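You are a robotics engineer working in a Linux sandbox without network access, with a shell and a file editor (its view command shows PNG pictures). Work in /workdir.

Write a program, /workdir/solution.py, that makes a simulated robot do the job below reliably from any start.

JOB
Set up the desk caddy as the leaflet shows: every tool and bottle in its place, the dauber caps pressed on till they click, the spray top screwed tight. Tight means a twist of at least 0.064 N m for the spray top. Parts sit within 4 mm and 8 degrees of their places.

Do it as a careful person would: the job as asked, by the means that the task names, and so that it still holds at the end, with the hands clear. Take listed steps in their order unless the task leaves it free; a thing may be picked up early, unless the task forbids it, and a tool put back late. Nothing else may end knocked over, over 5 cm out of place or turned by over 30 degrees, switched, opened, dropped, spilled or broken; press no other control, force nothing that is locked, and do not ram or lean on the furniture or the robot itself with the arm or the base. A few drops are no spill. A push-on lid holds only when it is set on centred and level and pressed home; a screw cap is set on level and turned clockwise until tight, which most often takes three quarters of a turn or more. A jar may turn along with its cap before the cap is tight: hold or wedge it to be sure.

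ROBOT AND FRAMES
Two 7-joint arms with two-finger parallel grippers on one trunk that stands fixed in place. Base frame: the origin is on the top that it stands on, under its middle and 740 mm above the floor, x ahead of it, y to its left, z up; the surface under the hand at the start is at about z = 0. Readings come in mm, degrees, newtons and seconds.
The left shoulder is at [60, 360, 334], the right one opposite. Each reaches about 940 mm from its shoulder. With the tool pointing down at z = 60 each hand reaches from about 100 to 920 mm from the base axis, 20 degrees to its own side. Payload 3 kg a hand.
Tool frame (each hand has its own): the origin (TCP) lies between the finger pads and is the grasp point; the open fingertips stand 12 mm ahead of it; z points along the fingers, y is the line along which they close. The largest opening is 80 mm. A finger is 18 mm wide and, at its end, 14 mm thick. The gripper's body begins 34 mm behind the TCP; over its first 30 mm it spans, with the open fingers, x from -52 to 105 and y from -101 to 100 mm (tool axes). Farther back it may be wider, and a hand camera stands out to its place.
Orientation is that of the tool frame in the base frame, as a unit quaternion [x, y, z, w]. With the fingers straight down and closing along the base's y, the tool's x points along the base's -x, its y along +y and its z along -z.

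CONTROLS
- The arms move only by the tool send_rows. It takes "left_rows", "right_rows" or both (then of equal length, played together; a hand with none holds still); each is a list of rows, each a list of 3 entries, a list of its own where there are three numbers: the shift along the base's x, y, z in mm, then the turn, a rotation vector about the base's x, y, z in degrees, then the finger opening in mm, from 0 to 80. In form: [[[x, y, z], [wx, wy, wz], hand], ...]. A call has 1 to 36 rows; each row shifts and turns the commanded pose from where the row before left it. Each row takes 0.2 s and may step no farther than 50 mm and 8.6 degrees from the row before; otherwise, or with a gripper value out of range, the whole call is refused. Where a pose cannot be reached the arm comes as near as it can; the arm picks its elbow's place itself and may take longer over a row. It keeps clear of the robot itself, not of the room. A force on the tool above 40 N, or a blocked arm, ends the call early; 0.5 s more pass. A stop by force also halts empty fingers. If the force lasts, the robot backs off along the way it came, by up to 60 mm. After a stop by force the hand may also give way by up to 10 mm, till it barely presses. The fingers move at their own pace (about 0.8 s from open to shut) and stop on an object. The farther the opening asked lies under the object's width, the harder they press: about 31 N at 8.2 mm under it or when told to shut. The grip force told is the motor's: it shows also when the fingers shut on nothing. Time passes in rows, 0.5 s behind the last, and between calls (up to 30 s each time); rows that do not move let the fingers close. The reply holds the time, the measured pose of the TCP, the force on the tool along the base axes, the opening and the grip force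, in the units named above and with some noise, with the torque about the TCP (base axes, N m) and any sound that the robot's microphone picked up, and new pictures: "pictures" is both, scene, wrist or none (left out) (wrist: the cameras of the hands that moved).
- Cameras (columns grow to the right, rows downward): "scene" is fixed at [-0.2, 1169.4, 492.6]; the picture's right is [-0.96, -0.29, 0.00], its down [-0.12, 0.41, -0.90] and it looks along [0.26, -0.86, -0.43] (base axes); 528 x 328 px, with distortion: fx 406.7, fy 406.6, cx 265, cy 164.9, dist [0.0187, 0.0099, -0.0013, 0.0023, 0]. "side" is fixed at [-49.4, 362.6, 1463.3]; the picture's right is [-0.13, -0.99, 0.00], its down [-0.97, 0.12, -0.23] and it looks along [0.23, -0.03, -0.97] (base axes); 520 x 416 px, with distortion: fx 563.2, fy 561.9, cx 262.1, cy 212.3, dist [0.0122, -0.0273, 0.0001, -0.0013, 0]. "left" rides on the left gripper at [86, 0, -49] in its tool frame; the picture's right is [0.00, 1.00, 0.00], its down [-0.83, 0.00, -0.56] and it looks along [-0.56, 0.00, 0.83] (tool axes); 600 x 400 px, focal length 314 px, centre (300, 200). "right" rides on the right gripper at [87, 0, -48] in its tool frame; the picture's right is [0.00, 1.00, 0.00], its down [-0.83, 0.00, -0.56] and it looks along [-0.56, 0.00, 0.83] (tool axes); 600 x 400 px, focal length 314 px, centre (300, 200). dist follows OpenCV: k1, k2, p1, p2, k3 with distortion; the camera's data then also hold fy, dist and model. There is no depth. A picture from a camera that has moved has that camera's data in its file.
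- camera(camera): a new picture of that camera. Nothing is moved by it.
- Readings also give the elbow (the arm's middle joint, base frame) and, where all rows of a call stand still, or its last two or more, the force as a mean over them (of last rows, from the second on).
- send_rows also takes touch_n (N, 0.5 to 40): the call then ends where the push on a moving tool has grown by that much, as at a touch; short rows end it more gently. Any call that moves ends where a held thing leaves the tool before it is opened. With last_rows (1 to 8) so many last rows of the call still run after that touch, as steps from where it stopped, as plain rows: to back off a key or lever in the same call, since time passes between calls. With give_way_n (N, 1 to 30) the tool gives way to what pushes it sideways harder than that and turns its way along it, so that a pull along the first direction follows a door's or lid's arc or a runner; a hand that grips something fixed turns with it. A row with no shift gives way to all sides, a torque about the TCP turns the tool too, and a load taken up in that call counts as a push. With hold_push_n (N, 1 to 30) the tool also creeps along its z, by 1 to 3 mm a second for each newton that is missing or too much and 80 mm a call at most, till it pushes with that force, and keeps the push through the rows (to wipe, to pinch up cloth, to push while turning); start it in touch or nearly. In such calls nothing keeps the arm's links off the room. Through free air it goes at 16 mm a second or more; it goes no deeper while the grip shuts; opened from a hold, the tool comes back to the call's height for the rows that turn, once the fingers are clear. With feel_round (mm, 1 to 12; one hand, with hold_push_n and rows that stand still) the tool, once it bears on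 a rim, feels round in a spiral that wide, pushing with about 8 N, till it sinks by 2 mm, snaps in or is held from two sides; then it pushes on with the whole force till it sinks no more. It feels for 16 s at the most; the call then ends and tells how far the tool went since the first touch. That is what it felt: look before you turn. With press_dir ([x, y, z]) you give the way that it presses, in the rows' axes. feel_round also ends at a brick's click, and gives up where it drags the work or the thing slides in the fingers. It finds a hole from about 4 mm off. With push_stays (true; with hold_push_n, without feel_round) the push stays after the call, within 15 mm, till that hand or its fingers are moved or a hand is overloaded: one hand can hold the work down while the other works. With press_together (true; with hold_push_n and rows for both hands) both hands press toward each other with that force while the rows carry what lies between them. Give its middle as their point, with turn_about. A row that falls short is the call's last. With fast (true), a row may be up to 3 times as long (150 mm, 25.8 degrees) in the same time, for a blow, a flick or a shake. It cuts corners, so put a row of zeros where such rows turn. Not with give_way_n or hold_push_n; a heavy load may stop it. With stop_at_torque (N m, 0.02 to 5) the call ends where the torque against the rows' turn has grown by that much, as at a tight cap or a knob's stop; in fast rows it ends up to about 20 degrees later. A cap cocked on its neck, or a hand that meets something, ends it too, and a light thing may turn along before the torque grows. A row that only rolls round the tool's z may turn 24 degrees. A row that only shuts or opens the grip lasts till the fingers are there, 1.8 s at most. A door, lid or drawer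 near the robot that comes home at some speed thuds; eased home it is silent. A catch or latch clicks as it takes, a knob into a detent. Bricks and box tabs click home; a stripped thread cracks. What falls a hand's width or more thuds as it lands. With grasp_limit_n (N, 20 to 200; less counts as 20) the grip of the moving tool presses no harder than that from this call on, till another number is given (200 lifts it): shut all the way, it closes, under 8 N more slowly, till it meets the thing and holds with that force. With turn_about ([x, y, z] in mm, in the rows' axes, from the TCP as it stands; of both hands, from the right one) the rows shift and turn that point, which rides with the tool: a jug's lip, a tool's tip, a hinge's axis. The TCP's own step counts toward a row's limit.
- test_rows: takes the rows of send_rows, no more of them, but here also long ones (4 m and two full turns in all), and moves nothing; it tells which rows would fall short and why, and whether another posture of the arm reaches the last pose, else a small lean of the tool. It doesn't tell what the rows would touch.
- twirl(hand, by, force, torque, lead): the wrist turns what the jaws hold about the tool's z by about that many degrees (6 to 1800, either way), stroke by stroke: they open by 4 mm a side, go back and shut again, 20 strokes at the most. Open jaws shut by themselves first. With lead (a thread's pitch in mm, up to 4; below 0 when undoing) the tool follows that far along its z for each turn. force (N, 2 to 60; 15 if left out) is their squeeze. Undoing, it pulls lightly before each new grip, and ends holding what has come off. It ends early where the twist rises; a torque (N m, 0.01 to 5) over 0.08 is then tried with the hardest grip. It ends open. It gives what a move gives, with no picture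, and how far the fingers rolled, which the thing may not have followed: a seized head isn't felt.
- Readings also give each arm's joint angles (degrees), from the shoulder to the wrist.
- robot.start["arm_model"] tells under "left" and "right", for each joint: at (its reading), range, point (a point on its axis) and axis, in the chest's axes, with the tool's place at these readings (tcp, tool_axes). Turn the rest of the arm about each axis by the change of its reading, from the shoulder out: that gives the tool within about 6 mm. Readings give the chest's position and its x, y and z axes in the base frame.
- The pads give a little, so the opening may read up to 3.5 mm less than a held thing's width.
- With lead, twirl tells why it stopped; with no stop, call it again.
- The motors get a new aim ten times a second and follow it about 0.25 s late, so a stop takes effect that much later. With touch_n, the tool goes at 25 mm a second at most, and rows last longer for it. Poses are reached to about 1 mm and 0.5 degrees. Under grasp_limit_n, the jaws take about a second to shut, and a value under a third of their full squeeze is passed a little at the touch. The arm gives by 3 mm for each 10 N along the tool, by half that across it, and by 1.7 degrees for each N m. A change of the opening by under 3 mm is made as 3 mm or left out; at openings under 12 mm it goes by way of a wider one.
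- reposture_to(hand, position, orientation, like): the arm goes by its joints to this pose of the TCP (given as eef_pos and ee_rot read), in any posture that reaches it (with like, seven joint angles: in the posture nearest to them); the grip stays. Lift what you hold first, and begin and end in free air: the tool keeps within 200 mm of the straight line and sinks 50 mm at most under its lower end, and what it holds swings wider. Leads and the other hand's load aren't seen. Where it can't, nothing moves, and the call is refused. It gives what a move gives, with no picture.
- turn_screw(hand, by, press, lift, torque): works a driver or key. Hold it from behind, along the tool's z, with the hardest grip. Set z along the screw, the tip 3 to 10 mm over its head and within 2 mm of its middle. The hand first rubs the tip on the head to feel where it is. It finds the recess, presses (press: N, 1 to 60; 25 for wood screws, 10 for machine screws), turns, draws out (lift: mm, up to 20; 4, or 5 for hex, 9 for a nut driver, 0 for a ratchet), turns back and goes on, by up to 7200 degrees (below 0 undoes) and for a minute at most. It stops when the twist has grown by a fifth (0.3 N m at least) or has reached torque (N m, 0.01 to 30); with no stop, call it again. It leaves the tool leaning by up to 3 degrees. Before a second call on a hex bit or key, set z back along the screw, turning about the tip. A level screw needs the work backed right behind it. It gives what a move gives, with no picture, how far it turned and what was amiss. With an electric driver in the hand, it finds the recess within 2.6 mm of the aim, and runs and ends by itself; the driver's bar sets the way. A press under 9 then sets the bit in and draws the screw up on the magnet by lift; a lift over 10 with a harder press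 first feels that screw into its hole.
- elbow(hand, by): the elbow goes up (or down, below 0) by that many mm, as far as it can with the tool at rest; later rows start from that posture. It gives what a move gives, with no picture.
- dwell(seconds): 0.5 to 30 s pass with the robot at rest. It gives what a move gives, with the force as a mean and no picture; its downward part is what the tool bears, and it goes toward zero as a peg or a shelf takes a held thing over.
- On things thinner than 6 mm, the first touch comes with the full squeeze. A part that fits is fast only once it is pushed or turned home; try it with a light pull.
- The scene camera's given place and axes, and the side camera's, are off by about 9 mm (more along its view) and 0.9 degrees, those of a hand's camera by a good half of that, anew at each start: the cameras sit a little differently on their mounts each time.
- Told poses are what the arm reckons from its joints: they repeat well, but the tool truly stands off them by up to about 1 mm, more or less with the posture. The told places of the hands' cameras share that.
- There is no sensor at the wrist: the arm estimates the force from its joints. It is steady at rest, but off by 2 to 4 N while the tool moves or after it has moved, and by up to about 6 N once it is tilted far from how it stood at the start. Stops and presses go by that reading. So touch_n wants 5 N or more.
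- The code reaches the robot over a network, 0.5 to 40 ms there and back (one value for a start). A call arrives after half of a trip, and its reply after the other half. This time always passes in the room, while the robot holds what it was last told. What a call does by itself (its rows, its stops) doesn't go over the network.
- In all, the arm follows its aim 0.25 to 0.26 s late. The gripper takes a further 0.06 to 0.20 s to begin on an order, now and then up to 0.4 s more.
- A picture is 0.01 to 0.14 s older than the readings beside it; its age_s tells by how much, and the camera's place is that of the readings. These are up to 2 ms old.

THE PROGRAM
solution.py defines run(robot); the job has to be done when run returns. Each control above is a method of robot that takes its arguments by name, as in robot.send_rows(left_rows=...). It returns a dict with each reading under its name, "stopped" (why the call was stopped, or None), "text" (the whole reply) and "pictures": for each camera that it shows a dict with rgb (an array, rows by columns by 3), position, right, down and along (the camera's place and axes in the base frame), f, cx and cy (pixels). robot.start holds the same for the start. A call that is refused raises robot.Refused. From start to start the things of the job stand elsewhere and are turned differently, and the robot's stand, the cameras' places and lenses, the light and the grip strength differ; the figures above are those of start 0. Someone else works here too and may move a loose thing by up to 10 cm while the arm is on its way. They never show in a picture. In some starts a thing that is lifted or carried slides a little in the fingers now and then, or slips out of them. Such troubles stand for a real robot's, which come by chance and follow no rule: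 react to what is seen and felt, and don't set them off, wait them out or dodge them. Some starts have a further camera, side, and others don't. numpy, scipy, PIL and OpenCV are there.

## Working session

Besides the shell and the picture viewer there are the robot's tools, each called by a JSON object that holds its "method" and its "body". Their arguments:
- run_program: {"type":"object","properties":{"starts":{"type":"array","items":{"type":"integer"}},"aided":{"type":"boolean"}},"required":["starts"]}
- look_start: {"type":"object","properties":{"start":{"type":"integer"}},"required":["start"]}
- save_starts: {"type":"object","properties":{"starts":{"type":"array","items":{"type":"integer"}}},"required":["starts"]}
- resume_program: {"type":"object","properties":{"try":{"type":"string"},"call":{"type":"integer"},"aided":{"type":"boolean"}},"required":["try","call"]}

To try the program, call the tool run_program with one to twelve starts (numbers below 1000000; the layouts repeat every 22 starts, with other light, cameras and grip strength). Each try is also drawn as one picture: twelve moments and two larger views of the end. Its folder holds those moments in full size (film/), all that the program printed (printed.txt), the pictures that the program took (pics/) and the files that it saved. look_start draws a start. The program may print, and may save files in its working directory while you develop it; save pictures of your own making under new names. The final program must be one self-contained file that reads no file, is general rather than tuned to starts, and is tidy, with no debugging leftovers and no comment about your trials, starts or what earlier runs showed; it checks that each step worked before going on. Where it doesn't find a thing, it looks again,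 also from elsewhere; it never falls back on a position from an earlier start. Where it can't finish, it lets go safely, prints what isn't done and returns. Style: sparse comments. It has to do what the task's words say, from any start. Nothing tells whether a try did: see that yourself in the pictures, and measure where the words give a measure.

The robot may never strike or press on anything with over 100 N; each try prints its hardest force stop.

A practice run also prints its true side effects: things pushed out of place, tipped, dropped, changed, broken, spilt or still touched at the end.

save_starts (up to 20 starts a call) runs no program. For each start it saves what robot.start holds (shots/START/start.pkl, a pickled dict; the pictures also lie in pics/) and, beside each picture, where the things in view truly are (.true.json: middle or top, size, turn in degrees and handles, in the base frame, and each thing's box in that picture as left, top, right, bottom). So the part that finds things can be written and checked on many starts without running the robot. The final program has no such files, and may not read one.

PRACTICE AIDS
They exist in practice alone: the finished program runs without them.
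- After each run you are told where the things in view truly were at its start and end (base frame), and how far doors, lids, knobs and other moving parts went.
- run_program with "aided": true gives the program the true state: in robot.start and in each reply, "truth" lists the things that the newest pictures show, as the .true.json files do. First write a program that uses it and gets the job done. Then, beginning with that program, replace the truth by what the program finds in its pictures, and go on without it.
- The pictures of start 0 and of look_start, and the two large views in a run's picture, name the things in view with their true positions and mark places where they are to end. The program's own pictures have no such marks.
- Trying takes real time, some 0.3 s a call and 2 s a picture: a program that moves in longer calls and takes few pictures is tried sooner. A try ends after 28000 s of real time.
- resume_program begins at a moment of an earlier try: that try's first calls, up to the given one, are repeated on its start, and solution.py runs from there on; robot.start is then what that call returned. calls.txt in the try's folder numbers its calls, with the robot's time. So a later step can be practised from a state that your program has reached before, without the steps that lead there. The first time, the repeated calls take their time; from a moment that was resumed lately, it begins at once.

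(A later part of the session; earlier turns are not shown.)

```bash
cd /workdir && wc -l src/*.py && cat src/10_kin.py
```

```text
   207 src/10_kin.py
   266 src/20_shapes.py
   313 src/30_vision.py
   197 src/40_world.py
   258 src/50_arm.py
   491 src/60_plan.py
    54 src/70_pilot.py
   249 src/75_lookout.py
   390 src/80_job.py
  2425 total
import copy
from collections import namedtuple
from contextlib import suppress
from functools import cache
from itertools import combinations, groupby, islice, pairwise, product

import cv2
import numpy as np
from scipy import ndimage
from scipy.spatial.transform import Rotation

HANDS = ("left", "right")
UP = np.array([0.0, 0.0, 1.0])
DOWN = np.diag([-1.0, 1.0, -1.0])


# ---------------------------------------------------------------- geometry

def turn(axis, degrees):
    """Rotation about a unit axis; degrees may be an array."""
    k = np.cross(np.eye(3), np.asarray(axis, float))
    a = np.radians(degrees)[..., None, None]
    return np.eye(3) + np.sin(a) * k + (1 - np.cos(a)) * (k @ k)


def rx(degrees):
    return turn((1, 0, 0), degrees)


def ry(degrees):
    return turn((0, 1, 0), degrees)


def rz(degrees):
    return turn((0, 0, 1), degrees)


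def rotvec(R):
    return Rotation.from_matrix(R).as_rotvec(degrees=True)


def rotmat(v):
    return Rotation.from_rotvec(v, degrees=True).as_matrix()


def norm(v):
    return np.linalg.norm(v, axis=-1)


def unit(v):
    return v / np.maximum(norm(v), 1e-9)[..., None]


def aligned(a, b):
    """The smallest rotation that turns one direction into another."""
    return Rotation.align_vectors([b], [a])[0].as_matrix()


def wrap(degrees):
    return (degrees + 180) % 360 - 180


def heading(v):
    return np.degrees(np.arctan2(v[1], v[0]))


class Pose:
    def __init__(self, p=(0, 0, 0), R=np.eye(3)):
        self.p, self.R = np.array(p, float), np.array(R, float)

    def __matmul__(self, other):
        return Pose(self.p + self.R @ other.p, self.R @ other.R)

    def __call__(self, points):
        return np.asarray(points, float) @ self.R.T + self.p

    def inv(self):
        return Pose(-self.p @ self.R, self.R.T)

    def shifted(self, by):
        return Pose(self.p + by, self.R)

    def raised(self, by):
        return self.shifted(UP * by)

    def at_height(self, z):
        return self.raised(z - self.p[2])

    def nudged(self, x):
        """Shifted by x[:3] and turned by x[3:], both in its own axes."""
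        return self @ Pose(x[:3], rotmat(x[3:6]))

    def towards(self, other, share):
        return Pose(self.p + share * (other.p - self.p), rotmat(share * rotvec(other.R @ self.R.T)) @ self.R)

    def tilt(self):
        return np.degrees(np.arccos(np.clip(self.R[2, 2], -1, 1)))


def flat_pose(x, y, z=0.0, yaw=0.0):
    return Pose((x, y, z), rz(yaw))


def tool_axes(yaw, lean=0.0):
    """Fingers down, camera looking towards yaw; a positive lean moves the wrist that way."""
    return rz(yaw) @ ry(lean) @ DOWN


def twist(R):
    """The part of a rotation that goes about z, in degrees."""
    return np.degrees(np.arctan2(R[..., 1, 0] - R[..., 0, 1], R[..., 0, 0] + R[..., 1, 1]))


def steps_between(a, b, mm=45.0, degrees=8.0):
    return max(1, int(np.ceil(max(norm(b.p - a.p) / mm, norm(rotvec(b.R @ a.R.T)) / degrees))))


# ---------------------------------------------------------------- arm model

# link, centre with all joints at zero (from the shoulder), radius
LINK_BALLS = np.array([
    (0, 0, 0, -290, 85), (0, -85, 0, -290, 85), (0, 0, 0, -210, 65), (1, 0, 0, -140, 62),
    (1, 0, -35, -70, 62), (1, 0, -68, 0, 65), (2, 0, 68, 0, 65), (2, 0, 35, 70, 62), (2, 0, 0, 140, 60),
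    (3, 0, 0, 215, 58), (3, 40, 30, 275, 56), (3, 82, 55, 316, 58), (4, 82, -55, 316, 58),
    (4, 35, -30, 365, 56), (4, 0, 0, 420, 58), (5, 0, 0, 475, 56), (5, 0, 50, 535, 42), (5, 0, 80, 590, 34),
    (5, 0, 85, 645, 36), (5, 0, 78, 700, 52), (6, 0, 0, 700, 54), (6, -50, 0, 690, 48), (6, -88, 0, 680, 48),
    (7, -88, 0, 745, 46), (7, -88, 0, 780, 46)], float)
# centre in the tool's frame, radius
HAND_BALLS = np.array([(0, 0, -10, 28), (0, 70, -70, 40), (0, -70, -70, 40), (0, 25, -70, 40), (0, -25, -70, 40),
                       (90, 0, -66, 28), (50, 0, -80, 24), (-35, 0, -64, 24)], float)
BALL_LINKS = np.r_[LINK_BALLS[:, 0], [7] * len(HAND_BALLS)].astype(int)
BALL_RADII = np.r_[LINK_BALLS[:, 4], HAND_BALLS[:, 3]]
IN_HAND = np.arange(len(BALL_RADII)) >= len(LINK_BALLS)
# first guesses for a posture: the elbow's swivel and the forearm's roll
SEEDS = [(0, 0), (55, -70), (-55, 70), (55, 140), (-55, -140), (90, 0), (-90, 0), (90, -140), (-90, 140)]


class Chain:
    """Kinematics of one arm; every method takes a batch of postures."""

    def __init__(self, model, chest):
        point, axis = np.array(model["point"], float), unit(np.array(model["axis"], float))
        tcp = np.array(model["tcp"], float)
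        for j, angle in enumerate(model["at"]):
            R, c = turn(axis[j], -angle), point[j].copy()
            point[j:], axis[j:], tcp = (point[j:] - c) @ R.T + c, axis[j:] @ R.T, R @ (tcp - c) + c
        self.point, self.axis, self.tcp = point + chest, np.round(axis), tcp + chest
        self.low, self.high = np.array(model["range"], float).T
        self.shoulder = self.point[0]
        self.centres = np.vstack([LINK_BALLS[:, 1:4] + self.shoulder, HAND_BALLS[:, :3] + self.tcp])

    def links(self, q):
        R, t = [np.tile(np.eye(3), (len(q), 1, 1))], [np.zeros((len(q), 3))]
        for j in range(7):
            pivot = R[-1] @ self.point[j] + t[-1]
            R.append(R[-1] @ turn(self.axis[j], q[:, j]))
            t.append(pivot - R[-1] @ self.point[j])
        return np.stack(R, 1), np.stack(t, 1)

    def tool(self, q):
        R, t = self.links(q)
        return R[:, 7] @ self.tcp + t[:, 7], R[:, 7]

    def balls(self, q):
        R, t = self.links(q)
        return (R[:, BALL_LINKS] @ self.centres[..., None])[..., 0] + t[:, BALL_LINKS]

    def solve(self, q, p, R, rounds):
        """Least-motion steps to the poses, as the robot's own controller makes them."""
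        for _ in range(rounds):
            Rs, ts = self.links(q)
            tcp = Rs[:, 7] @ self.tcp + ts[:, 7]
            axes = np.einsum("nkij,kj->nki", Rs[:, :7], self.axis)
            pivots = np.einsum("nkij,kj->nki", Rs[:, :7], self.point) + ts[:, :7]
            J = np.concatenate([np.cross(axes, tcp[:, None] - pivots) / 1000, axes], 2)
            miss = np.c_[(p - tcp) / 1000, np.radians(rotvec(R @ Rs[:, 7].transpose(0, 2, 1)))]
            gain = np.linalg.solve(J.transpose(0, 2, 1) @ J + 2e-4 * np.eye(6), miss[..., None])
            step = np.degrees(J @ gain)[..., 0]
            q = np.clip(q + step / np.maximum(1, abs(step).max(1) / 20)[:, None], self.low, self.high)
        tcp, axes = self.tool(q)
        return q, (norm(p - tcp) < 1.5) & (norm(rotvec(R @ axes.transpose(0, 2, 1))) < 0.7)

    def postures(self, p, R):
        """Several postures for each pose, shaped (poses, seeds, 7), and which of them reach it."""
        swivel, flip = np.tile(SEEDS, (len(p), 1)).T
        p, R, sense = np.repeat(p, len(SEEDS), 0), np.repeat(R, len(SEEDS), 0), self.axis[0, 2]
        wrist = p - 150 * R[:, :, 2] - self.shoulder
        bearing = np.degrees(np.arctan2(wrist[:, 1], wrist[:, 0]))
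        far, flipped = np.clip((norm(wrist) - 300) / 500, 0, 1), flip != 0
        q = np.c_[sense * bearing - 0.8 * swivel, -15 + 70 * far + 25 * flipped, swivel, 160 - 100 * far - 8 * flipped,
                  flip, (35 + 35 * far) * ~flipped, 0 * far]
        roll = sense * twist(self.tool(q)[1].transpose(0, 2, 1) @ R)
        middle = (self.low[6] + self.high[6]) / 2
        q[:, 6] = middle + wrap(roll - middle)
        q, ok = self.solve(q, p, R, 16)
        return q.reshape(-1, len(SEEDS), 7), ok.reshape(-1, len(SEEDS))

    def hops(self, a, b):
        """The way by the joints from a to b, cut at (pose, posture) into pieces that keep near a straight line."""
        q = np.linspace(a, b, 9)
        p, R = self.tool(q)
        if norm(p - np.linspace(p[0], p[-1], 9)).max() < 170 and p[:, 2].min() > p[[0, -1], 2].min() - 35:
            return [(Pose(p[-1], R[-1]), b)]
        return self.hops(a, q[4]) + self.hops(q[4], b)

    def slack(self, q):
        return np.minimum(q - self.low, self.high - q).min(-1)
```

```bash
cd /workdir && cat src/20_shapes.py src/40_world.py
```

```text
# ---------------------------------------------------------------- shapes

# mean, then the lower triangle of the spread, of (log red/green, log blue/green, log brightness) over the table's
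COLOURS = {
    "table": (0.00, 0.00, -0.10, 0.028, 0.008, 0.021, 0.018, 0.038, 0.280),
    "blue": (0.03, 0.16, 0.37, 0.030, -0.002, 0.023, 0.039, 0.015, 0.224),
    "shade": (-0.02, 0.19, -0.26, 0.084, -0.028, 0.026, 0.288, -0.040, 0.314),
    "wood": (0.37, -0.21, 0.04, 0.051, -0.047, 0.050, 0.026, 0.173, 0.338),
    "white": (0.19, 0.12, 0.58, 0.024, 0.003, 0.025, 0.040, 0.047, 0.125),
    "black": (0.16, 0.07, -1.11, 0.076, 0.015, 0.052, -0.012, 0.041, 0.462),
    "teal": (-0.48, 0.08, -0.50, 0.262, 0.008, 0.044, 0.157, 0.045, 0.221),
    "pink": (0.64, 0.22, -0.18, 0.102, 0.023, 0.038, -0.012, 0.037, 0.228),
    "navy": (0.07, 0.69, -1.03, 0.126, 0.043, 0.211, 0.194, -0.102, 0.257),
    "lilac": (0.31, 0.35, -0.01, 0.051, 0.049, 0.070, -0.008, -0.240, 0.316),
    "slate": (0.16, 0.30, -0.35, 0.057, 0.011, 0.026, 0.008, 0.056, 0.163),
    "red": (0.55, 0.09, 0.03, 0.266, 0.023, 0.028, -0.206, 0.075, 0.245),
    "pale": (0.26, 0.05, -0.03, 0.042, -0.004, 0.036, 0.017, -0.010, 0.231),
    "rose": (0.34, 0.08, 0.16, 0.042, 0.004, 0.027, -0.024, 0.096, 0.209),
    "steel": (0.21, 0.03, 0.25, 0.044, -0.009, 0.040, 0.028, 0.180, 0.210),
    "cream": (0.25, -0.16, 0.48, 0.055, -0.040, 0.039, -0.040, 0.011, 0.157),
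    "mint": (-0.22, -0.05, 0.12, 0.064, 0.014, 0.025, 0.036, 0.116, 0.166),
    "denim": (0.07, 0.28, -0.17, 0.042, -0.029, 0.046, -0.006, 0.073, 0.219),
    "card": (0.21, 0.05, 0.23, 0.035, -0.003, 0.033, 0.022, -0.003, 0.249),
    "ply": (0.32, -0.14, 0.35, 0.040, -0.036, 0.039, -0.021, 0.060, 0.185),
    "frost": (0.15, 0.10, 0.14, 0.039, 0.019, 0.028, 0.093, 0.073, 0.140),
    "tan": (0.16, -0.06, -0.54, 0.083, -0.018, 0.038, -0.049, 0.144, 0.262),
    "mirror": (0.02, -0.02, -0.28, 0.052, 0.008, 0.054, 0.053, 0.095, 0.140),
    "hair": (0.16, 0.06, -0.97, 0.105, 0.036, 0.033, -0.322, 0.076, 0.531),
    "chrome": (0.20, 0.01, -0.00, 0.056, -0.036, 0.062, 0.027, 0.102, 0.255),
    "ivory": (0.21, -0.01, 0.49, 0.042, -0.038, 0.047, -0.035, 0.102, 0.213),
    "glaze": (0.17, 0.07, -0.12, 0.098, 0.019, 0.049, 0.063, 0.020, 0.280),
    "bore": (0.23, 0.05, -0.25, 0.026, -0.001, 0.024, -0.049, 0.210, 0.322),
}
COLOUR = {name: k for k, name in enumerate([*COLOURS, "any"])}
RAGGED = [COLOUR[name] for name in ("red", "hair")]


def spread_along(counts):
    """Owner of each of sum(counts) samples, and its share of the way along that owner."""
    owner = np.repeat(np.arange(len(counts)), counts)
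    return owner, (np.arange(len(owner)) - np.repeat(np.cumsum(counts) - counts, counts) + 0.5) / counts[owner]


class Part:
    """A solid swept along its z from rows of (half width, height, colour from there on); round if it has no depth."""

    def __init__(self, rows, depth=None, corner=0.3, at=Pose(), hollow=False, rim=None):
        self.half, self.z = np.array([row[:2] for row in rows], float).T
        self.depth, self.at, self.hollow = depth, at, hollow
        if not hollow:
            rows = [(0, rows[0][1], rows[0][2]), *rows, (0, rows[-1][1], rows[-1][2])]
        else:
            rows = [(0, rows[0][1], rows[0][2]), *rows, (rows[-1][0] + 0.2, *rows[-1][1:])]
        half, z = np.array([row[:2] for row in rows], float).T[..., None]
        if depth is None:
            a = np.radians(np.arange(0, 360, 9))
            x, y, facing = half * np.cos(a), half * np.sin(a), a + np.radians(4.5)
        else:
            arc = np.linspace(0, 90, 6) if corner > 1 else np.array([45.0])
            a = np.radians(np.concatenate([arc + quarter for quarter in (0, 90, 180, 270)]))
            side = np.repeat([(1, 1), (-1, 1), (-1, -1), (1, -1)], len(arc), 0).T
            r = np.minimum(half, corner if corner > 1 else 0)
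            x, y = side[0] * (half - r) + r * np.cos(a), side[1] * (depth - r) + r * np.sin(a)
            facing = a + (np.roll(a, -1) - a) % (2 * np.pi) / 2
        corners = np.dstack([x, y, z + 0 * x])
        out = np.c_[np.cos(facing), np.sin(facing), 0 * facing]
        rise, flare = np.diff(z, axis=0), (np.diff(corners, axis=0) * out).sum(2)
        flare = np.where(rise == 0, np.diff(half, axis=0), flare)
        normals = unit(out * rise[..., None] - UP * flare[..., None]) * (-1 if hollow else 1)
        self.corners, self.normals = at(corners), normals @ at.R.T
        self.colours = np.array([COLOUR[row[2]] for row in rows[:-1]])[:, None] + np.zeros(len(facing), int)
        if rim:
            self.colours[abs(normals[..., 1]) < 0.9] = COLOUR[rim]

    def placed(self, pose):
        part = copy.copy(self)
        part.at, part.corners, part.normals = pose @ self.at, pose(self.corners), self.normals @ pose.R.T
        return part

    def holds(self, points, margin=0.0):
        x, y, z = np.moveaxis(self.at.inv()(points), -1, 0)
        half = np.interp(z, self.z, self.half) + margin
        across = np.hypot(x, y) < half if self.depth is None else (abs(x) < half) & (abs(y) < self.depth + margin)
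        return across & (z > self.z[0] - margin) & (z < self.z[-1] + margin + 1.1 * self.hollow)

    def faces(self, step):
        """Points over the surface, with normals, colours and the area that each stands for."""
        after = np.roll(self.corners, -1, 1)
        a, b, c, d = (v.reshape(-1, 3) for v in (self.corners[:-1], after[:-1], self.corners[1:], after[1:]))
        wide = np.maximum(1, np.ceil(np.maximum(norm(b - a), norm(d - c)) / step)).astype(int)
        tall = np.maximum(1, np.ceil(np.maximum(norm(c - a), norm(d - b)) / step)).astype(int)
        quad, u = spread_along(wide)
        low, high = (a[quad] + u[:, None] * (b - a)[quad]), (c[quad] + u[:, None] * (d - c)[quad])
        strip, v = spread_along(tall[quad])
        quad = quad[strip]
        area = norm(np.cross(d - a, c - b)) / (2 * wide * tall)
        return (low[strip] + v[:, None] * (high - low)[strip], self.normals.reshape(-1, 3)[quad],
                self.colours.ravel()[quad], area[quad])

    def edges(self, step, rng):
        """Points along the mesh's edges, with their direction and the normals and colours on both sides."""
        V, N, C = self.corners, self.normals, self.colours
        middle = (V[:-1] + V[1:] + np.roll(V[:-1] + V[1:], -1, 1)) / 4
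        rings = V[1:-1], np.roll(V, -1, 1)[1:-1], N[:-1], N[1:], middle[1:] - middle[:-1]
        seams = V[:-1], V[1:], np.roll(N, 1, 1), N, middle - np.roll(middle, 1, 1)
        a, b, n1, n2, across = (np.vstack([p.reshape(-1, 3), q.reshape(-1, 3)]) for p, q in zip(rings, seams))
        c1, c2 = np.r_[C[:-1].ravel(), C.ravel()], np.r_[C[1:].ravel(), C.ravel()]
        bulging = ((n2 - n1) * across).sum(1) > 1e-6
        k, share = spread_along((norm(b - a) / step + rng.random(len(a))).astype(int) * (bulging | (c1 != c2)))
        return a[k] + share[:, None] * (b - a)[k], unit(b - a)[k], n1[k], n2[k], c1[k], c2[k], bulging[k]


def hole(x, y, rows, **shape):
    return Part(rows, at=Pose((x, y, 0)), hollow=True, **shape)


def block(half_x, half_y, low, high, colour, x=0.0, y=0.0, **shape):
    return Part([(half_x, low, colour), (half_x, high, colour)], half_y, at=Pose((x, y, 0)), **shape)


class Shape:
    """A thing's form and colours. rests: the tilts about its x at which it can stand or lie."""

    def __init__(self, *parts, rests=(0,), order=0, grain=None, yaws=(0, 360)):
        rng = np.random.default_rng(0)
        self.parts, self.rests, self.order, self.yaws = parts, rests, order, yaws
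        self.corners = np.vstack([part.corners.reshape(-1, 3) for part in parts])
        self.size = np.ptp(self.corners, axis=0)
        self.grain = grain or float(np.clip(np.sort(self.size)[1] / 5, 3, 14))
        self.height = self.corners[:, 2].max()
        self.centre = UP * self.height / 2
        self.reach = norm(self.corners - self.centre).max()
        P, N, C, area = (np.concatenate(v) for v in zip(*(part.faces(1.6) for part in parts)))
        bare = ~self.holds(P + 0.3 * N) & self.holds(P - 0.3 * N, 0.2)
        self.points = P[bare]
        k = rng.choice(len(P), 400, p=area * bare / (area * bare).sum())
        self.skin = P[k], N[k], C[k]
        self.colour = np.bincount(C[k], 1.05 + N[k, 2]).argmax()
        step = np.clip(self.reach / 40, 1.5, 5)
        edges = [np.concatenate(v) for v in zip(*(part.edges(step, rng) for part in parts))]
        P, _, n1, n2, c1, c2, bulging = edges
        out = unit(n1 + n2)
        bare = ~self.holds(P + 0.6 * out) & self.holds(P - 0.6 * out, 0.3)
        self.edges = [v[bare & ~np.isin(c1, RAGGED) & ~np.isin(c2, RAGGED)] for v in edges]
        halo = P + out * np.clip(self.reach / 15, 3, 8)
        share = bare * bulging * ~self.holds(halo, 2) * (0.3 + norm(n1 - n2))
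        k = rng.choice(len(P), 400, p=share / share.sum())
        self.halo = halo[k], n1[k], n2[k], c1[k]

    def holds(self, points, margin=0.0):
        solid = np.any([part.holds(points, margin) for part in self.parts if not part.hollow], 0)
        return solid & ~np.any([part.holds(points, -margin) for part in self.parts if part.hollow], 0)

    def resting(self, tilt, floor=0.0):
        """Its pose at that tilt on a level floor, with its centre over the origin."""
        R = rx(tilt)
        return Pose((*-(R @ self.centre)[:2], floor - (self.corners @ R[2]).min()), R)


def dauber_shape(body):
    return Shape(Part([(15, 0, "glaze"), (17, 2, "glaze"), (17, 8, body), (17, 53.6, "glaze"), (17, 57, body),
                       (17, 63, body), (13.2, 65, body), (13.2, 71.5, body), (12, 72, "slate"), (11.5, 74, "slate"),
                       (8.4, 78, "slate")]), rests=(0, 90))


def rod(start, end, radius, colour):
    along = np.subtract(end, start)
    return Part([(radius, 0, colour), (radius, norm(along), colour)], at=Pose(start, aligned(UP, unit(along))))


def well(x, y, radius):
    return hole(x, y, [(radius, FLOOR, "shade"), (radius, 29, "blue")])


def slot(x, y, half_x, half_y):
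    return hole(x, y, [(half_x, FLOOR, "shade"), (half_x, 29, "blue")], depth=half_y)


# The leaflet's plan of the caddy: x runs towards the bottles, y to the back.
FLOOR = 6.0
WELLS = {"black dauber": (16, 42, 17.9), "teal dauber": (66, 42, 17.9), "pink dauber": (116, 42, 17.9),
         "spritz bottle": (16, -40, 17.9), "mister": (66, -40, 11.9), "scrubber": (116, -40, 16.4),
         "dome brush": (-108, -43, 20), "cup": (-91, 36, 30)}
SLOTS = {"divider": (-20, 0, 1.7, 55.4), "ruler": (-52, -60, 11.4, 1.8), "creaser": (-52, -24, 9.3, 2.8)}
CUP_HOLES = {"glue pen": (7.55, -13.05, 6.4), "detail brush": (-15.05, 0, 5.6), "mop brush": (7.55, 13.05, 7.1)}
HANDLE = Shape(*(rod(a, b, 3.6, "rose") for a, b in pairwise(
    [(-28, 0, 67), (-43, 0, 67), (-49, 0, 61), (-49, 0, 44), (-43, 0, 38), (-28, 0, 37)])))

SHAPES = {
    "caddy": Shape(block(145.9, 77.9, 0, 29.7, "blue", corner=8),
                   *(well(*w) for w in WELLS.values()), *(slot(*s) for s in SLOTS.values()), order=1),
    "leaflet": Shape(Part([(210, 0, "any"), (210, 300, "any")], 1), rests=(-30,), order=1, yaws=(-135, -45)),
    "pedestal": Shape(Part([(72, 0, "white"), (70, 100, "white"), (60, 145, "white"), (62, 400, "white")]),
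                      block(80, 94, 0, 22, "white", -75), block(75, 72, 0, 100, "white", -75)),
    "mast": Shape(Part([(50, 0, "black"), (50, 50, "black"), (40, 50, "black"), (40, 90, "black")]),
                  block(68, 27, 88, 107, "black", 3), rod((-20, 0, 100), (-190, 0, 800), 24, "black")),
    "holder": Shape(block(68.5, 19.5, 0, 20, "wood", corner=4), order=2),
    "rack": Shape(*(block(108, 5, 0, 14, "wood", y=y) for y in (-45, 45)),
                  *(block(5, 45, 0, 6, "wood", x=x) for x in (-93, 93)),
                  *(block(2, 6, 14, 20, "wood", x + dx, y) for x in (-88, 0, 90) for dx in (-12, 12) for y in (-45, 45)),
                  order=2),
    "divider": Shape(Part([(54.8, 0, "card"), (54.8, 25, "card"), (69, 25, "card"), (72, 27, "card"), (72, 70, "card"),
                           (69, 77, "card"), (62, 80, "card")], 1.5, rim="ply"), rests=(0, 90), order=2),
    "black dauber": dauber_shape("black"),
    "teal dauber": dauber_shape("teal"),
    "pink dauber": dauber_shape("pink"),
    "cap": Shape(Part([(16, 0, "frost"), (16.1, 17.6, "white"), (14.2, 19, "white")]), rests=(0, 90)),
    "spritz bottle": Shape(Part([(14.8, 0, "navy"), (16.8, 2, "navy"), (16.8, 54, "navy"), (15.2, 60.8, "navy"),
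                                 (7.2, 67, "navy"), (7.1, 78.7, "navy")]), rests=(0, 90)),
    "mister": Shape(Part([(9.3, 0, "glaze"), (11, 2, "glaze"), (11, 8, "lilac"), (11, 56, "glaze"), (11, 61, "lilac"),
                          (11, 79, "lilac"), (8.3, 82, "lilac")]), rests=(0, 90)),
    "scrubber": Shape(Part([(13.8, 0, "pale"), (15.6, 2, "pale"), (15.6, 43, "red"), (17, 52, "red"), (15, 59, "red"),
                            (8, 62, "red")]), rests=(0, 90)),
    "spray top": Shape(Part([(11.2, 0, "black"), (11.2, 14.6, "black"), (9.5, 16, "black"), (7.3, 16, "black"),
                             (6.7, 33, "black"), (5.5, 34, "black")]), rests=(105, 0)),
    "dome brush": Shape(Part([(17.8, 0, "tan"), (18, 23, "mirror"), (22.3, 23, "mirror"), (26.1, 29, "mirror"),
                              (25.3, 40, "steel"), (22.8, 46, "steel"), (17, 52, "steel"), (9, 56, "steel"),
                              (2, 57, "steel")]), rests=(0, 72)),
    "cup": Shape(Part([(26, 0, "rose"), (28.5, 3, "rose"), (29.3, 7.5, "glaze"), (29.4, 26.7, "rose"),
                       (28.7, 70, "rose"), (27.5, 78.3, "rose")]),
                 hole(0, 0, [(25.7, 70, "white"), (25.8, 70, "rose"), (25.8, 78.2, "rose")]),
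                 *(hole(x, y, [(r, 6, "bore"), (r, 70, "white")]) for x, y, r in CUP_HOLES.values()),
                 *HANDLE.parts, rests=(0, 90, -90), order=1),
    "glue pen": Shape(Part([(3, 0, "mint"), (5.6, 3, "mint"), (5.6, 86, "white"), (5.6, 120, "white"),
                            (4, 122, "white")]), rests=(90,)),
    "detail brush": Shape(Part([(3, 0, "denim"), (4.8, 3, "denim"), (4.6, 110, "chrome"), (3.5, 130, "hair"),
                                (1, 145, "hair")]), rests=(90,)),
    "mop brush": Shape(Part([(4, 0, "black"), (6, 3, "black"), (6, 112.7, "chrome"), (6.5, 130, "hair"), (11.5, 150, "hair"),
                             (8, 164, "hair")]), rests=(90,)),
    "ruler": Shape(Part([(9, 0, "cream"), (11, 2, "cream"), (11, 148, "cream"), (9, 150, "cream")], 1.5),
                   rests=(90,), order=2),
    "creaser": Shape(Part([(7, 0, "ivory"), (9, 2, "ivory"), (9, 100, "ivory"), (6, 116, "ivory"), (1, 130, "ivory")], 2.5),
                     rests=(90,), order=2),
}

# How things lie on their stands before the job.
STANDS = {
    "rack": {name: Pose((x, -65, z), rx(-90)) for name, x, z in (
        ("mop brush", 91, 20), ("ruler", 46, 15.5), ("glue pen", 1, 19.6), ("creaser", -42, 16.5),
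        ("detail brush", -87, 18.8))},
    "holder": {"divider": Pose((0, 0, 4))},
}
LOADED = {stand: Shape(*SHAPES[stand].parts, *(part.placed(pose) for name, pose in load.items()
                                               for part in SHAPES[name].parts), order=1, grain=6)
          for stand, load in STANDS.items()}

# Where everything belongs, in the leaflet's order, and how deep it goes in there.
Seat = namedtuple("Seat", "host place depth")
DAUBERS = ("black dauber", "teal dauber", "pink dauber")
CAPS = ("first cap", "second cap", "third cap")


def in_caddy(*names):
    return {name: Seat("caddy", flat_pose(*{**WELLS, **SLOTS}[name][:2], FLOOR, 90 * (name == "divider")), 24)
            for name in names}


SEATS = {
    **in_caddy("divider", *DAUBERS),
    **{cap: Seat(dauber, Pose((0, 0, 65.5)), 13) for cap, dauber in zip(CAPS, DAUBERS)},
    **in_caddy("spritz bottle", "mister", "scrubber"),
    "spray top": Seat("spritz bottle", Pose((0, 0, 73.5)), 6),
    **in_caddy("dome brush", "cup"),
    **{name: Seat("cup", Pose((x, y, 6)), 72) for name, (x, y, _) in CUP_HOLES.items()},
    **in_caddy("creaser", "ruler"),
}
# ---------------------------------------------------------------- world

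CELL, COARSE = 2.0, 5
GRID_LOW, GRID_SIZE = np.array([-400.0, -1100.0]), np.array([650, 1100])
DESK = np.array([-40.0, -850.0]), np.array([720.0, 900.0])


def cells(points):
    return tuple(np.moveaxis(np.clip((points[..., :2] - GRID_LOW) / CELL, 0, GRID_SIZE - 1).astype(int), -1, 0))


def widen(heights, mm):
    n = int(round(mm / CELL))
    square = int(round(0.41 * n))
    heights = cv2.dilate(heights, np.ones((2 * square + 1,) * 2, np.uint8))
    return cv2.dilate(heights, cv2.getStructuringElement(cv2.MORPH_CROSS, (3, 3)), iterations=n - square)


def stamp(heights, points):
    np.maximum.at(heights, cells(points), points[:, 2].astype(np.float32))


class Relief:
    """The height of whatever stands on the desk. What is clear of it stays clear when it is lifted."""

    def __init__(self, heights):
        self.widened = {0: heights}

    def height(self, points, margin=0):
        if margin not in self.widened:
            self.widened[margin] = widen(self.widened[0], margin)
        return self.widened[margin][cells(points)]

    def hides(self, points, eye):
        path = points[:, None] + unit(eye - points)[:, None] * np.arange(3, 200, 2.5)[:, None]
        nearer = norm(path - points[:, None]) < norm(eye - points)[:, None]
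        return (nearer & (path[..., 2] < self.height(path) - 1.5)).any(1)


def by_handle(pose, views, relief):
    """The cup's pose, turned to where its handle shows."""
    views = [view.without(pose(SHAPES["cup"].parts[0].corners.reshape(-1, 3)), edge=1) for view in views]
    yaws, points = np.arange(0, 360, 3.0), pose(HANDLE.skin[0])
    shown = max(np.mean((view.codes(view.project(points)[0]) != BLIND) & ~relief.hides(points, view.pose.p))
                for view in views)
    score = match(HANDLE, np.tile(pose.p, (len(yaws), 1)), pose.R @ rz(yaws), views)
    best = score.argmax() if score.max() > max(score[0] + 0.1, 0.2 if shown > 0.4 else 0.45) else 0
    return pose @ flat_pose(0, 0, 0, yaws[best])


class Thing:
    def __init__(self, name):
        self.name, self.kind = name, "cap" if name in CAPS else name
        self.shape = SHAPES[self.kind]
        self.pose = self.host = self.last_place = None
        self.fast = self.doubted = False
        self.twists = []

    @property
    def centre(self):
        return self.pose(self.shape.centre)

    @property
    def seated(self):
        return self.host is not None and self.name in SEATS and self.host.name == SEATS[self.name].host


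class World:
    def __init__(self, shoulders):
        self.things = {name: Thing(name) for name in ("caddy", "leaflet", *STANDS, *SEATS)}
        self.wall = 630.0
        self.robot = np.zeros(GRID_SIZE, np.float32)
        stamp(self.robot, SHAPES["mast"].points)
        for shoulder in shoulders:
            stamp(self.robot, SHAPES["pedestal"].points + shoulder * (1, 1, 0))
        self.clutter = np.full(GRID_SIZE, 280, np.float32)
        self.bulk = np.zeros(GRID_SIZE, bool)

    def __getitem__(self, name):
        return self.things[name]

    def riders(self, host):
        direct = [thing for thing in self.things.values() if thing.host is host]
        return direct + [rider for thing in direct for rider in self.riders(thing)]

    def move(self, thing, pose):
        """Gives a thing a new pose; whatever stands in it goes along."""
        for rider in self.riders(thing):
            rider.pose = pose @ thing.pose.inv() @ rider.pose
        thing.pose = pose

    def place(self, thing, pose):
        """Notes a thing that has turned up somewhere new."""
        if thing.name in SEATS or thing.pose is None:
            self.lose(thing, pose.p)
        else:
            self.move(thing, pose)
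        thing.pose, thing.doubted, thing.fast, thing.twists = pose, False, False, []
        self.explain_clutter(thing)

    def lose(self, thing, near):
        for lost in (*self.riders(thing), thing):
            lost.pose, lost.host, lost.last_place, lost.doubted = None, None, near, False

    def seat(self, thing):
        """Where a thing belongs, once its host is in place too."""
        host = self[SEATS[thing.name].host]
        return (self.seat(host) if host.name in SEATS and not host.seated else host.pose) @ SEATS[thing.name].place

    def relief(self, *without, clutter=True, as_seated=()):
        heights = self.robot.copy()
        if clutter:
            heights = np.maximum(heights, self.clutter)
            heights[int((self.wall - GRID_LOW[0]) / CELL):] = 2000
        for thing in self.things.values():
            if thing in as_seated:
                stamp(heights, self.seat(thing)(thing.shape.points))
            elif thing.pose is not None and thing not in without:
                stamp(heights, thing.pose(thing.shape.points))
        return Relief(heights)

    def map_clutter(self, views):
        """Outlines, from the bare desk that shows around it, all that is neither desk nor a known thing."""
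        step, levels = CELL * COARSE, np.arange(0, 290, 20.0)
        size = GRID_SIZE // COARSE
        floor = np.dstack([*np.meshgrid(*(GRID_LOW[k] + step * (np.arange(size[k]) + 0.5) for k in (0, 1)), indexing="ij"),
                           np.zeros(size)])
        voxels = floor[:, :, None] + levels[:, None] * UP
        free = np.zeros(voxels.shape[:3], bool)
        for view in views:
            bare = cv2.erode((LIKENESS[view.code, 0] > 0.5).astype(np.uint8), np.ones((3, 3), np.uint8))
            uv, depth = view.project(voxels)
            free |= (view.sample(bare, uv) > 0) & (depth > 0)
        known = self.relief(clutter=False).height(floor, 16) > 0
        strange = cv2.morphologyEx((~free[..., 0] & ~known).astype(np.uint8), cv2.MORPH_OPEN, np.ones((2, 2), np.uint8),
                                   anchor=(0, 0))
        strange[floor[..., 0] < DESK[0][0]] = 0
        heights = strange * np.minimum(np.cumprod(~free, 2).sum(2) * 20 + 10, 280)
        bulk = cv2.morphologyEx(strange, cv2.MORPH_OPEN, np.ones((9, 9), np.uint8))
        self.clutter, bulk = (np.kron(v, np.ones((COARSE, COARSE))).astype(np.float32) for v in (heights, bulk))
        self.clutter, self.bulk = widen(self.clutter, 6), widen(bulk, 8) > 0

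    def explain_clutter(self, thing):
        """Takes a thing that has been found out of the clutter."""
        footprint = np.zeros(GRID_SIZE, np.float32)
        footprint[cells(thing.pose(thing.shape.points))] = 1
        self.clutter[(widen(footprint, 60) > 0) & ~self.bulk] = 0

    def likeness(self, thing, pose, views, relief):
        """How far the thing's colours show where it would be seen, and how much of it would be seen."""
        P, N, C = thing.shape.skin
        total = weight = 0.0
        for view in views:
            eye = view.pose.p
            ray = unit(pose.inv()(eye) - P)
            uv, depth = view.project(pose(P))
            code = view.codes(uv)
            k = np.flatnonzero(((ray * N).sum(1) > 0.2) & (code != BLIND) & (depth > 10))
            path = P[k, None] + ray[k, None] * np.geomspace(2, 2 * thing.shape.reach, 10)[:, None]
            k = k[~thing.shape.holds(path).any(1) & ~relief.hides(pose(P[k]), eye)]
            total, weight = total + LENIENT[code[k], C[k]].sum(), weight + len(k)
        return total / max(weight, 1), weight / len(P)

    def settle(self, thing, pose, views, relief, slack=3.0):
        """Fits a thing that rests on a level floor; gives its pose and how sure it is."""
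        turning = thing.shape.order > 0 or pose.tilt() > 20
        if thing.kind == "cup" and pose.tilt() < 20:
            pose = by_handle(fit(thing.shape, pose, views, (slack, slack, 0, 0, 0, 0), slack=slack)[0], views, relief)
        sigma = (slack, slack, 0.3, 0.1, 0.1, 60 * slack / thing.shape.reach * turning)
        fitted, support = fit(thing.shape, pose, views, sigma, hidden=relief.hides, slack=slack)
        R = rz(twist(fitted.R @ pose.R.T)) @ pose.R
        level = Pose(fitted(thing.shape.centre) - R @ thing.shape.centre, R).at_height(pose.p[2])
        return level, support * self.likeness(thing, fitted, views, relief)[0]

    def find(self, thing, views, area=DESK, rests=None, shape=None):
        """The likeliest place of a thing that nothing else is known to take up, and how sure it is."""
        shape, leaflet = shape or thing.shape, self["leaflet"]
        if area is DESK and leaflet.pose is not None:
            views = [view.without(leaflet.pose(leaflet.shape.corners), edge=1) for view in views]
        relief = self.relief(thing, *self.riders(thing), clutter=False)
        rests = rests or [shape.resting(shape.rests[0])]
        floor = max(rest(shape.corners)[:, 2].min() for rest in rests)

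        def allowed(points):
            borne = (relief.height(points) < floor + 4) & (relief.height(points, 20) > floor - 4)
            return borne & ~(self.bulk[cells(points)] & (shape.reach < 150))

        best = None, 0.0
        for score, pose in search(shape, views, *area, rests, allowed):
            skin = pose(shape.skin[0])
            if np.mean(skin[:, 2] < relief.height(skin) - 3) < 0.3 and score > 0.15:
                model = copy.copy(thing)
                model.shape = shape
                pose, sure = self.settle(model, pose, views, relief, max(4.0, shape.reach / 12))
                if np.sqrt(sure * score) > best[1]:
                    best = pose, np.sqrt(sure * score)
        return best
```

```bash
cd /workdir && cat src/50_arm.py
```

```text
# ---------------------------------------------------------------- arms

# Boxes in the tool's frame; a finger's y counts outward from its pad.
FINGER = np.array([((-9, 0, -4), (9, 14.5, 12)), ((-10, 0, -12), (10, 18, -4)), ((-10, 0, -20), (10, 22, -12)),
                   ((-11, 2, -34), (11, 27, -20))], float)
PALM = np.array([((-21, -102, -50), (21, 102, -34)), ((-26, -102, -75), (26, 102, -50)),
                 ((-32, -102, -105), (32, 102, -75)), ((-52, -18, -86), (-20, 18, -42)),
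                 ((82, -16, -54), (99, 16, -46)), ((72, -16, -64), (106, 16, -54)), ((72, -16, -88), (111, 16, -64)),
                 ((20, -8, -100), (75, 8, -60))], float)
FINGER_OUTLINE = np.array([(side * x, y, z) for side in (-1, 1) for x, y, z in (
    (9, 0, 12), (9, 14, 12), (9, 0, -6), (11, 20, -6), (12, 4, -30), (15, 60, -34))], float)
ROUND = unit(np.array([way for way in product((-1.0, 0, 1), repeat=3) if any(way)]))
EYE = Pose((86, 0, -49), ry(-34.2))

Station = namedtuple("Station", "cost tool posture strain")
Grip = namedtuple("Grip", "pose width opening cost")


class Setback(Exception):
    """A step that didn't go as planned."""


class Impasse(Setback):
    """A step that won't go better if it is tried again."""


class NoWay(Setback):
    """A move that wasn't begun."""


class Bump(Setback):
    """The hand or its load met something at this place."""

    def __init__(self, arm):
        super().__init__(f"the {arm.name} hand met something")
        self.place = arm.pose.p


class Dropped(Setback):
    def __init__(self, arm):
        super().__init__(f"it slipped out of the {arm.name} hand")
        self.arm = arm


def finger_boxes(opening):
    one = FINGER + (0, opening / 2, 0)
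    return np.vstack([one, np.sort(one * (1, -1, 1), axis=1)])


def within(boxes, points, margin):
    points = points[..., None, :]
    return ((points > boxes[:, 0] - margin) & (points < boxes[:, 1] + margin)).all(-1).any(-1)


def box_cloud(boxes, step):
    clouds = []
    for low, high in boxes:
        axes = [np.linspace(a, b, int(np.ceil((b - a) / step)) + 1) for a, b in zip(low, high)]
        grid = np.stack(np.meshgrid(*axes), -1).reshape(-1, 3)
        clouds.append(grid[((grid == low) | (grid == high)).any(1)])
    cloud = np.vstack(clouds)
    return cloud[~within(boxes, cloud, -0.5)].astype(np.float32)


@cache
def finger_cloud(opening):
    return box_cloud(finger_boxes(opening), 9)


PALM_CLOUD = box_cloud(PALM, 14)


def grip_at(shape, pose, width, cost):
    """A grip whose opening also lets the fingers rise past a round thing's head."""
    body = shape.parts[0]
    head = 0 if shape.order else 2 * body.half[body.z > pose.p[2]].max(initial=0)
    return Grip(pose, width, min(80, 2 * round(max(width + 10, head + 5, 16) / 2)), cost)


def backed(tool, by):
    return tool.shifted(-by * tool.R[:, 2])


class Arm:
    def __init__(self, name, robot, readings):
        self.name, self.robot, self.readings = name, robot, readings
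        self.chain = Chain(robot.start["arm_model"][name], np.array(robot.start["chest position"]))
        self.camera, self.opening = Camera(), 80.0
        self.held = self.hold = self.taken = self.slid = None
        self.heard, self.trail, self.balks = "", [], 0
        self.side = np.sign(self.chain.shoulder[1])
        self.berth, self.far_berth = (self.station_towards(bearing * self.side) for bearing in (70, 150))

    def station_towards(self, bearing):
        tool = Pose(self.chain.shoulder * (1, 1, 0) + rz(bearing) @ (420, 0, 380), tool_axes(bearing))
        return Station(0.0, tool, self.chain.postures(tool.p[None], tool.R[None])[0][0, 0], 0.0)

    def reading(self, name):
        return np.array(self.readings[f"{self.name}_{name}"], float)

    @property
    def pose(self):
        return Pose(self.reading("eef_pos"), Rotation.from_quat(self.reading("ee_rot")).as_matrix())

    @property
    def posture(self):
        return self.reading("joint angles")

    @property
    def width(self):
        return float(self.reading("width"))

    def at(self, station):
        return norm(self.pose.p - station.tool.p) < 30

    @property
    def parked(self):
        return self.at(self.berth) or self.at(self.far_berth)

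    def load(self):
        """Points over what it holds, and over where that may have slid to, in the tool's frame."""
        holds = (self.hold, self.slid or self.hold) if self.held else ()
        return np.vstack([np.zeros((0, 3)), *(hold(self.held.shape.points[::25]) for hold in holds)])

    def cloud(self, opening=None):
        """Points over the hand and its load, with the fingers as they are and at this opening."""
        widths = {round(self.width), round(self.width if opening is None else opening)}
        return np.vstack([PALM_CLOUD, *map(finger_cloud, widths), self.load()]).astype(np.float32)

    def screens(self):
        """The corners of each box that the hand is made of."""
        boxes = np.vstack([PALM, finger_boxes(self.width)])
        return [self.pose(list(product(*box.T))) for box in boxes]

    def link_screens(self):
        """Points round each ball of the arm's links."""
        balls = self.chain.balls(self.posture[None])[0]
        return [ball + 0.85 * radius * ROUND for ball, radius in zip(balls, LINK_BALLS[:, 4])]

    def sees(self, point):
        x, y, z = (self.pose @ EYE).inv()(point)
        return abs(x) < 0.55 * z and abs(y) < 0.85 * z

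    def call(self, control, **arguments):
        reply = getattr(self.robot, control)(**arguments)
        self.readings.update(reply)
        self.heard += str(reply.get("heard", ""))
        if self.held:
            self.held.pose = self.pose @ self.hold
        return reply

    def rows(self, start, pose, mm, degrees=8.0):
        n = steps_between(start, pose, mm, degrees)
        return [[((pose.p - start.p) / n).tolist(), (rotvec(pose.R @ start.R.T) / n).tolist(), self.opening]] * n

    def still(self, count):
        return [[[0, 0, 0], [0, 0, 0], self.opening]] * count

    def send(self, rows, pictures=None, **options):
        for first in range(0, len(rows), 36):
            wanted = {"pictures": pictures} if pictures and first + 36 >= len(rows) else {}
            reply = self.call("send_rows", **{f"{self.name}_rows": rows[first:first + 36]}, **wanted, **options)
            if reply["stopped"]:
                break
        self.mind_load(reply)
        return reply

    def mind_load(self, reply):
        if self.held and "left the tool" in (reply["stopped"] or ""):
            raise Dropped(self)

    def can_glide(self, *path):
        rows = [row for a, b in zip([self.pose, *path], path) for row in self.rows(a, b, 900, 90)]
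        return "fall short" not in self.robot.test_rows(**{f"{self.name}_rows": rows})["text"]

    def glide(self, *path, mm=40.0, opening=None, look=False):
        """Moves through free air, with a new opening after the first leg; gives the camera's view there if asked."""
        rows = []
        for a, b in zip([self.pose, *path], path):
            rows += self.rows(a, b, mm)
            self.trail.append((a, None))
            self.opening = self.opening if opening is None else opening
        reply = self.send(rows + self.still(2 * look), "wrist" if look else None)
        if reply["stopped"]:
            raise Bump(self)
        if path and norm(self.pose.p - path[-1].p) > 8:
            self.send(self.rows(path[-1], self.pose.raised(5), mm))
            raise Bump(self)
        return self.view(reply) if look else None

    def retrace(self):
        """Goes back along its trail."""
        for by_rows, stops in groupby(self.trail[::-1], lambda stop: stop[1] is None):
            if by_rows:
                self.glide(*(tool for tool, _ in stops))
            elif not all(self.swing(*stop, 3) for stop in stops):
                return

    def look(self):
        return self.glide(look=True)

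    def view(self, reply):
        fingers = [self.pose((FINGER_OUTLINE + (0, self.width / 2, 0)) * (1, side, 1)) for side in (-1, 1)]
        view = View(reply["pictures"][self.name], self.camera, fingers)
        view.tool = self.pose
        return view

    def feel(self, *legs, force=8.0):
        """Goes to each (pose, mm a row) till it touches something; tells whether it did."""
        starts = [self.pose, *(pose for pose, _ in legs)]
        rows = [row for start, (pose, mm) in zip(starts, legs) for row in self.rows(start, pose, mm, 2)]
        return bool(self.send(rows + self.still(1), touch_n=force)["stopped"])

    def push(self, rows, force, **options):
        return self.send(rows, hold_push_n=force, press_dir=[0, 0, -1], **options)

    def set_fingers(self, opening):
        self.opening = float(np.clip(opening, 0, 80))
        self.send(self.still(1))

    def grasp(self, thing, hold, width):
        """Shuts the fingers on a thing that should be at this pose in the tool's frame."""
        self.set_fingers(0)
        if not width - 5 < self.width < width + 4:
            raise Setback(f"the {self.name} hand shut to {self.width:.0f} mm, not {width:.0f}")
        level = rz(heading(self.pose.R[:, 1]) - 90)
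        self.held, self.hold, self.taken = thing, hold, (hold, Pose(R=self.pose.R.T @ level))
        self.heard, self.slid, self.balks, thing.host = "", None, 0, None

    def grip(self):
        return grip_at(self.held.shape, self.hold.inv(), self.width + 0.5, 0.0)

    def ease(self):
        """Takes the push off the tool."""
        for _ in range(3):
            force = self.reading("contact_force")[2]
            if force > 5:
                self.send([[[0, 0, 0.22 * (force - 2)], [0, 0, 0], self.opening]] * 2)

    def let_go(self, opening):
        self.held = None
        self.set_fingers(opening)

    def swing(self, tool, posture, halvings=0):
        """Goes by the joints, in shorter pieces if the robot won't do it in one; tells whether it got there."""
        start = self.pose, self.posture
        try:
            reply = self.call("reposture_to", hand=self.name, position=tool.p.tolist(), like=posture.tolist(),
                              orientation=Rotation.from_matrix(tool.R).as_quat().tolist())
        except self.robot.Refused:
            middle = (self.posture + posture) / 2
            stops = (Pose(*(v[0] for v in self.chain.tool(middle[None]))), middle), (tool, posture)
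            return halvings > 0 and all(self.swing(*stop, halvings - 1) for stop in stops)
        self.trail.append(start)
        self.mind_load(reply)
        if reply["stopped"]:
            raise Bump(self)
        return True
```

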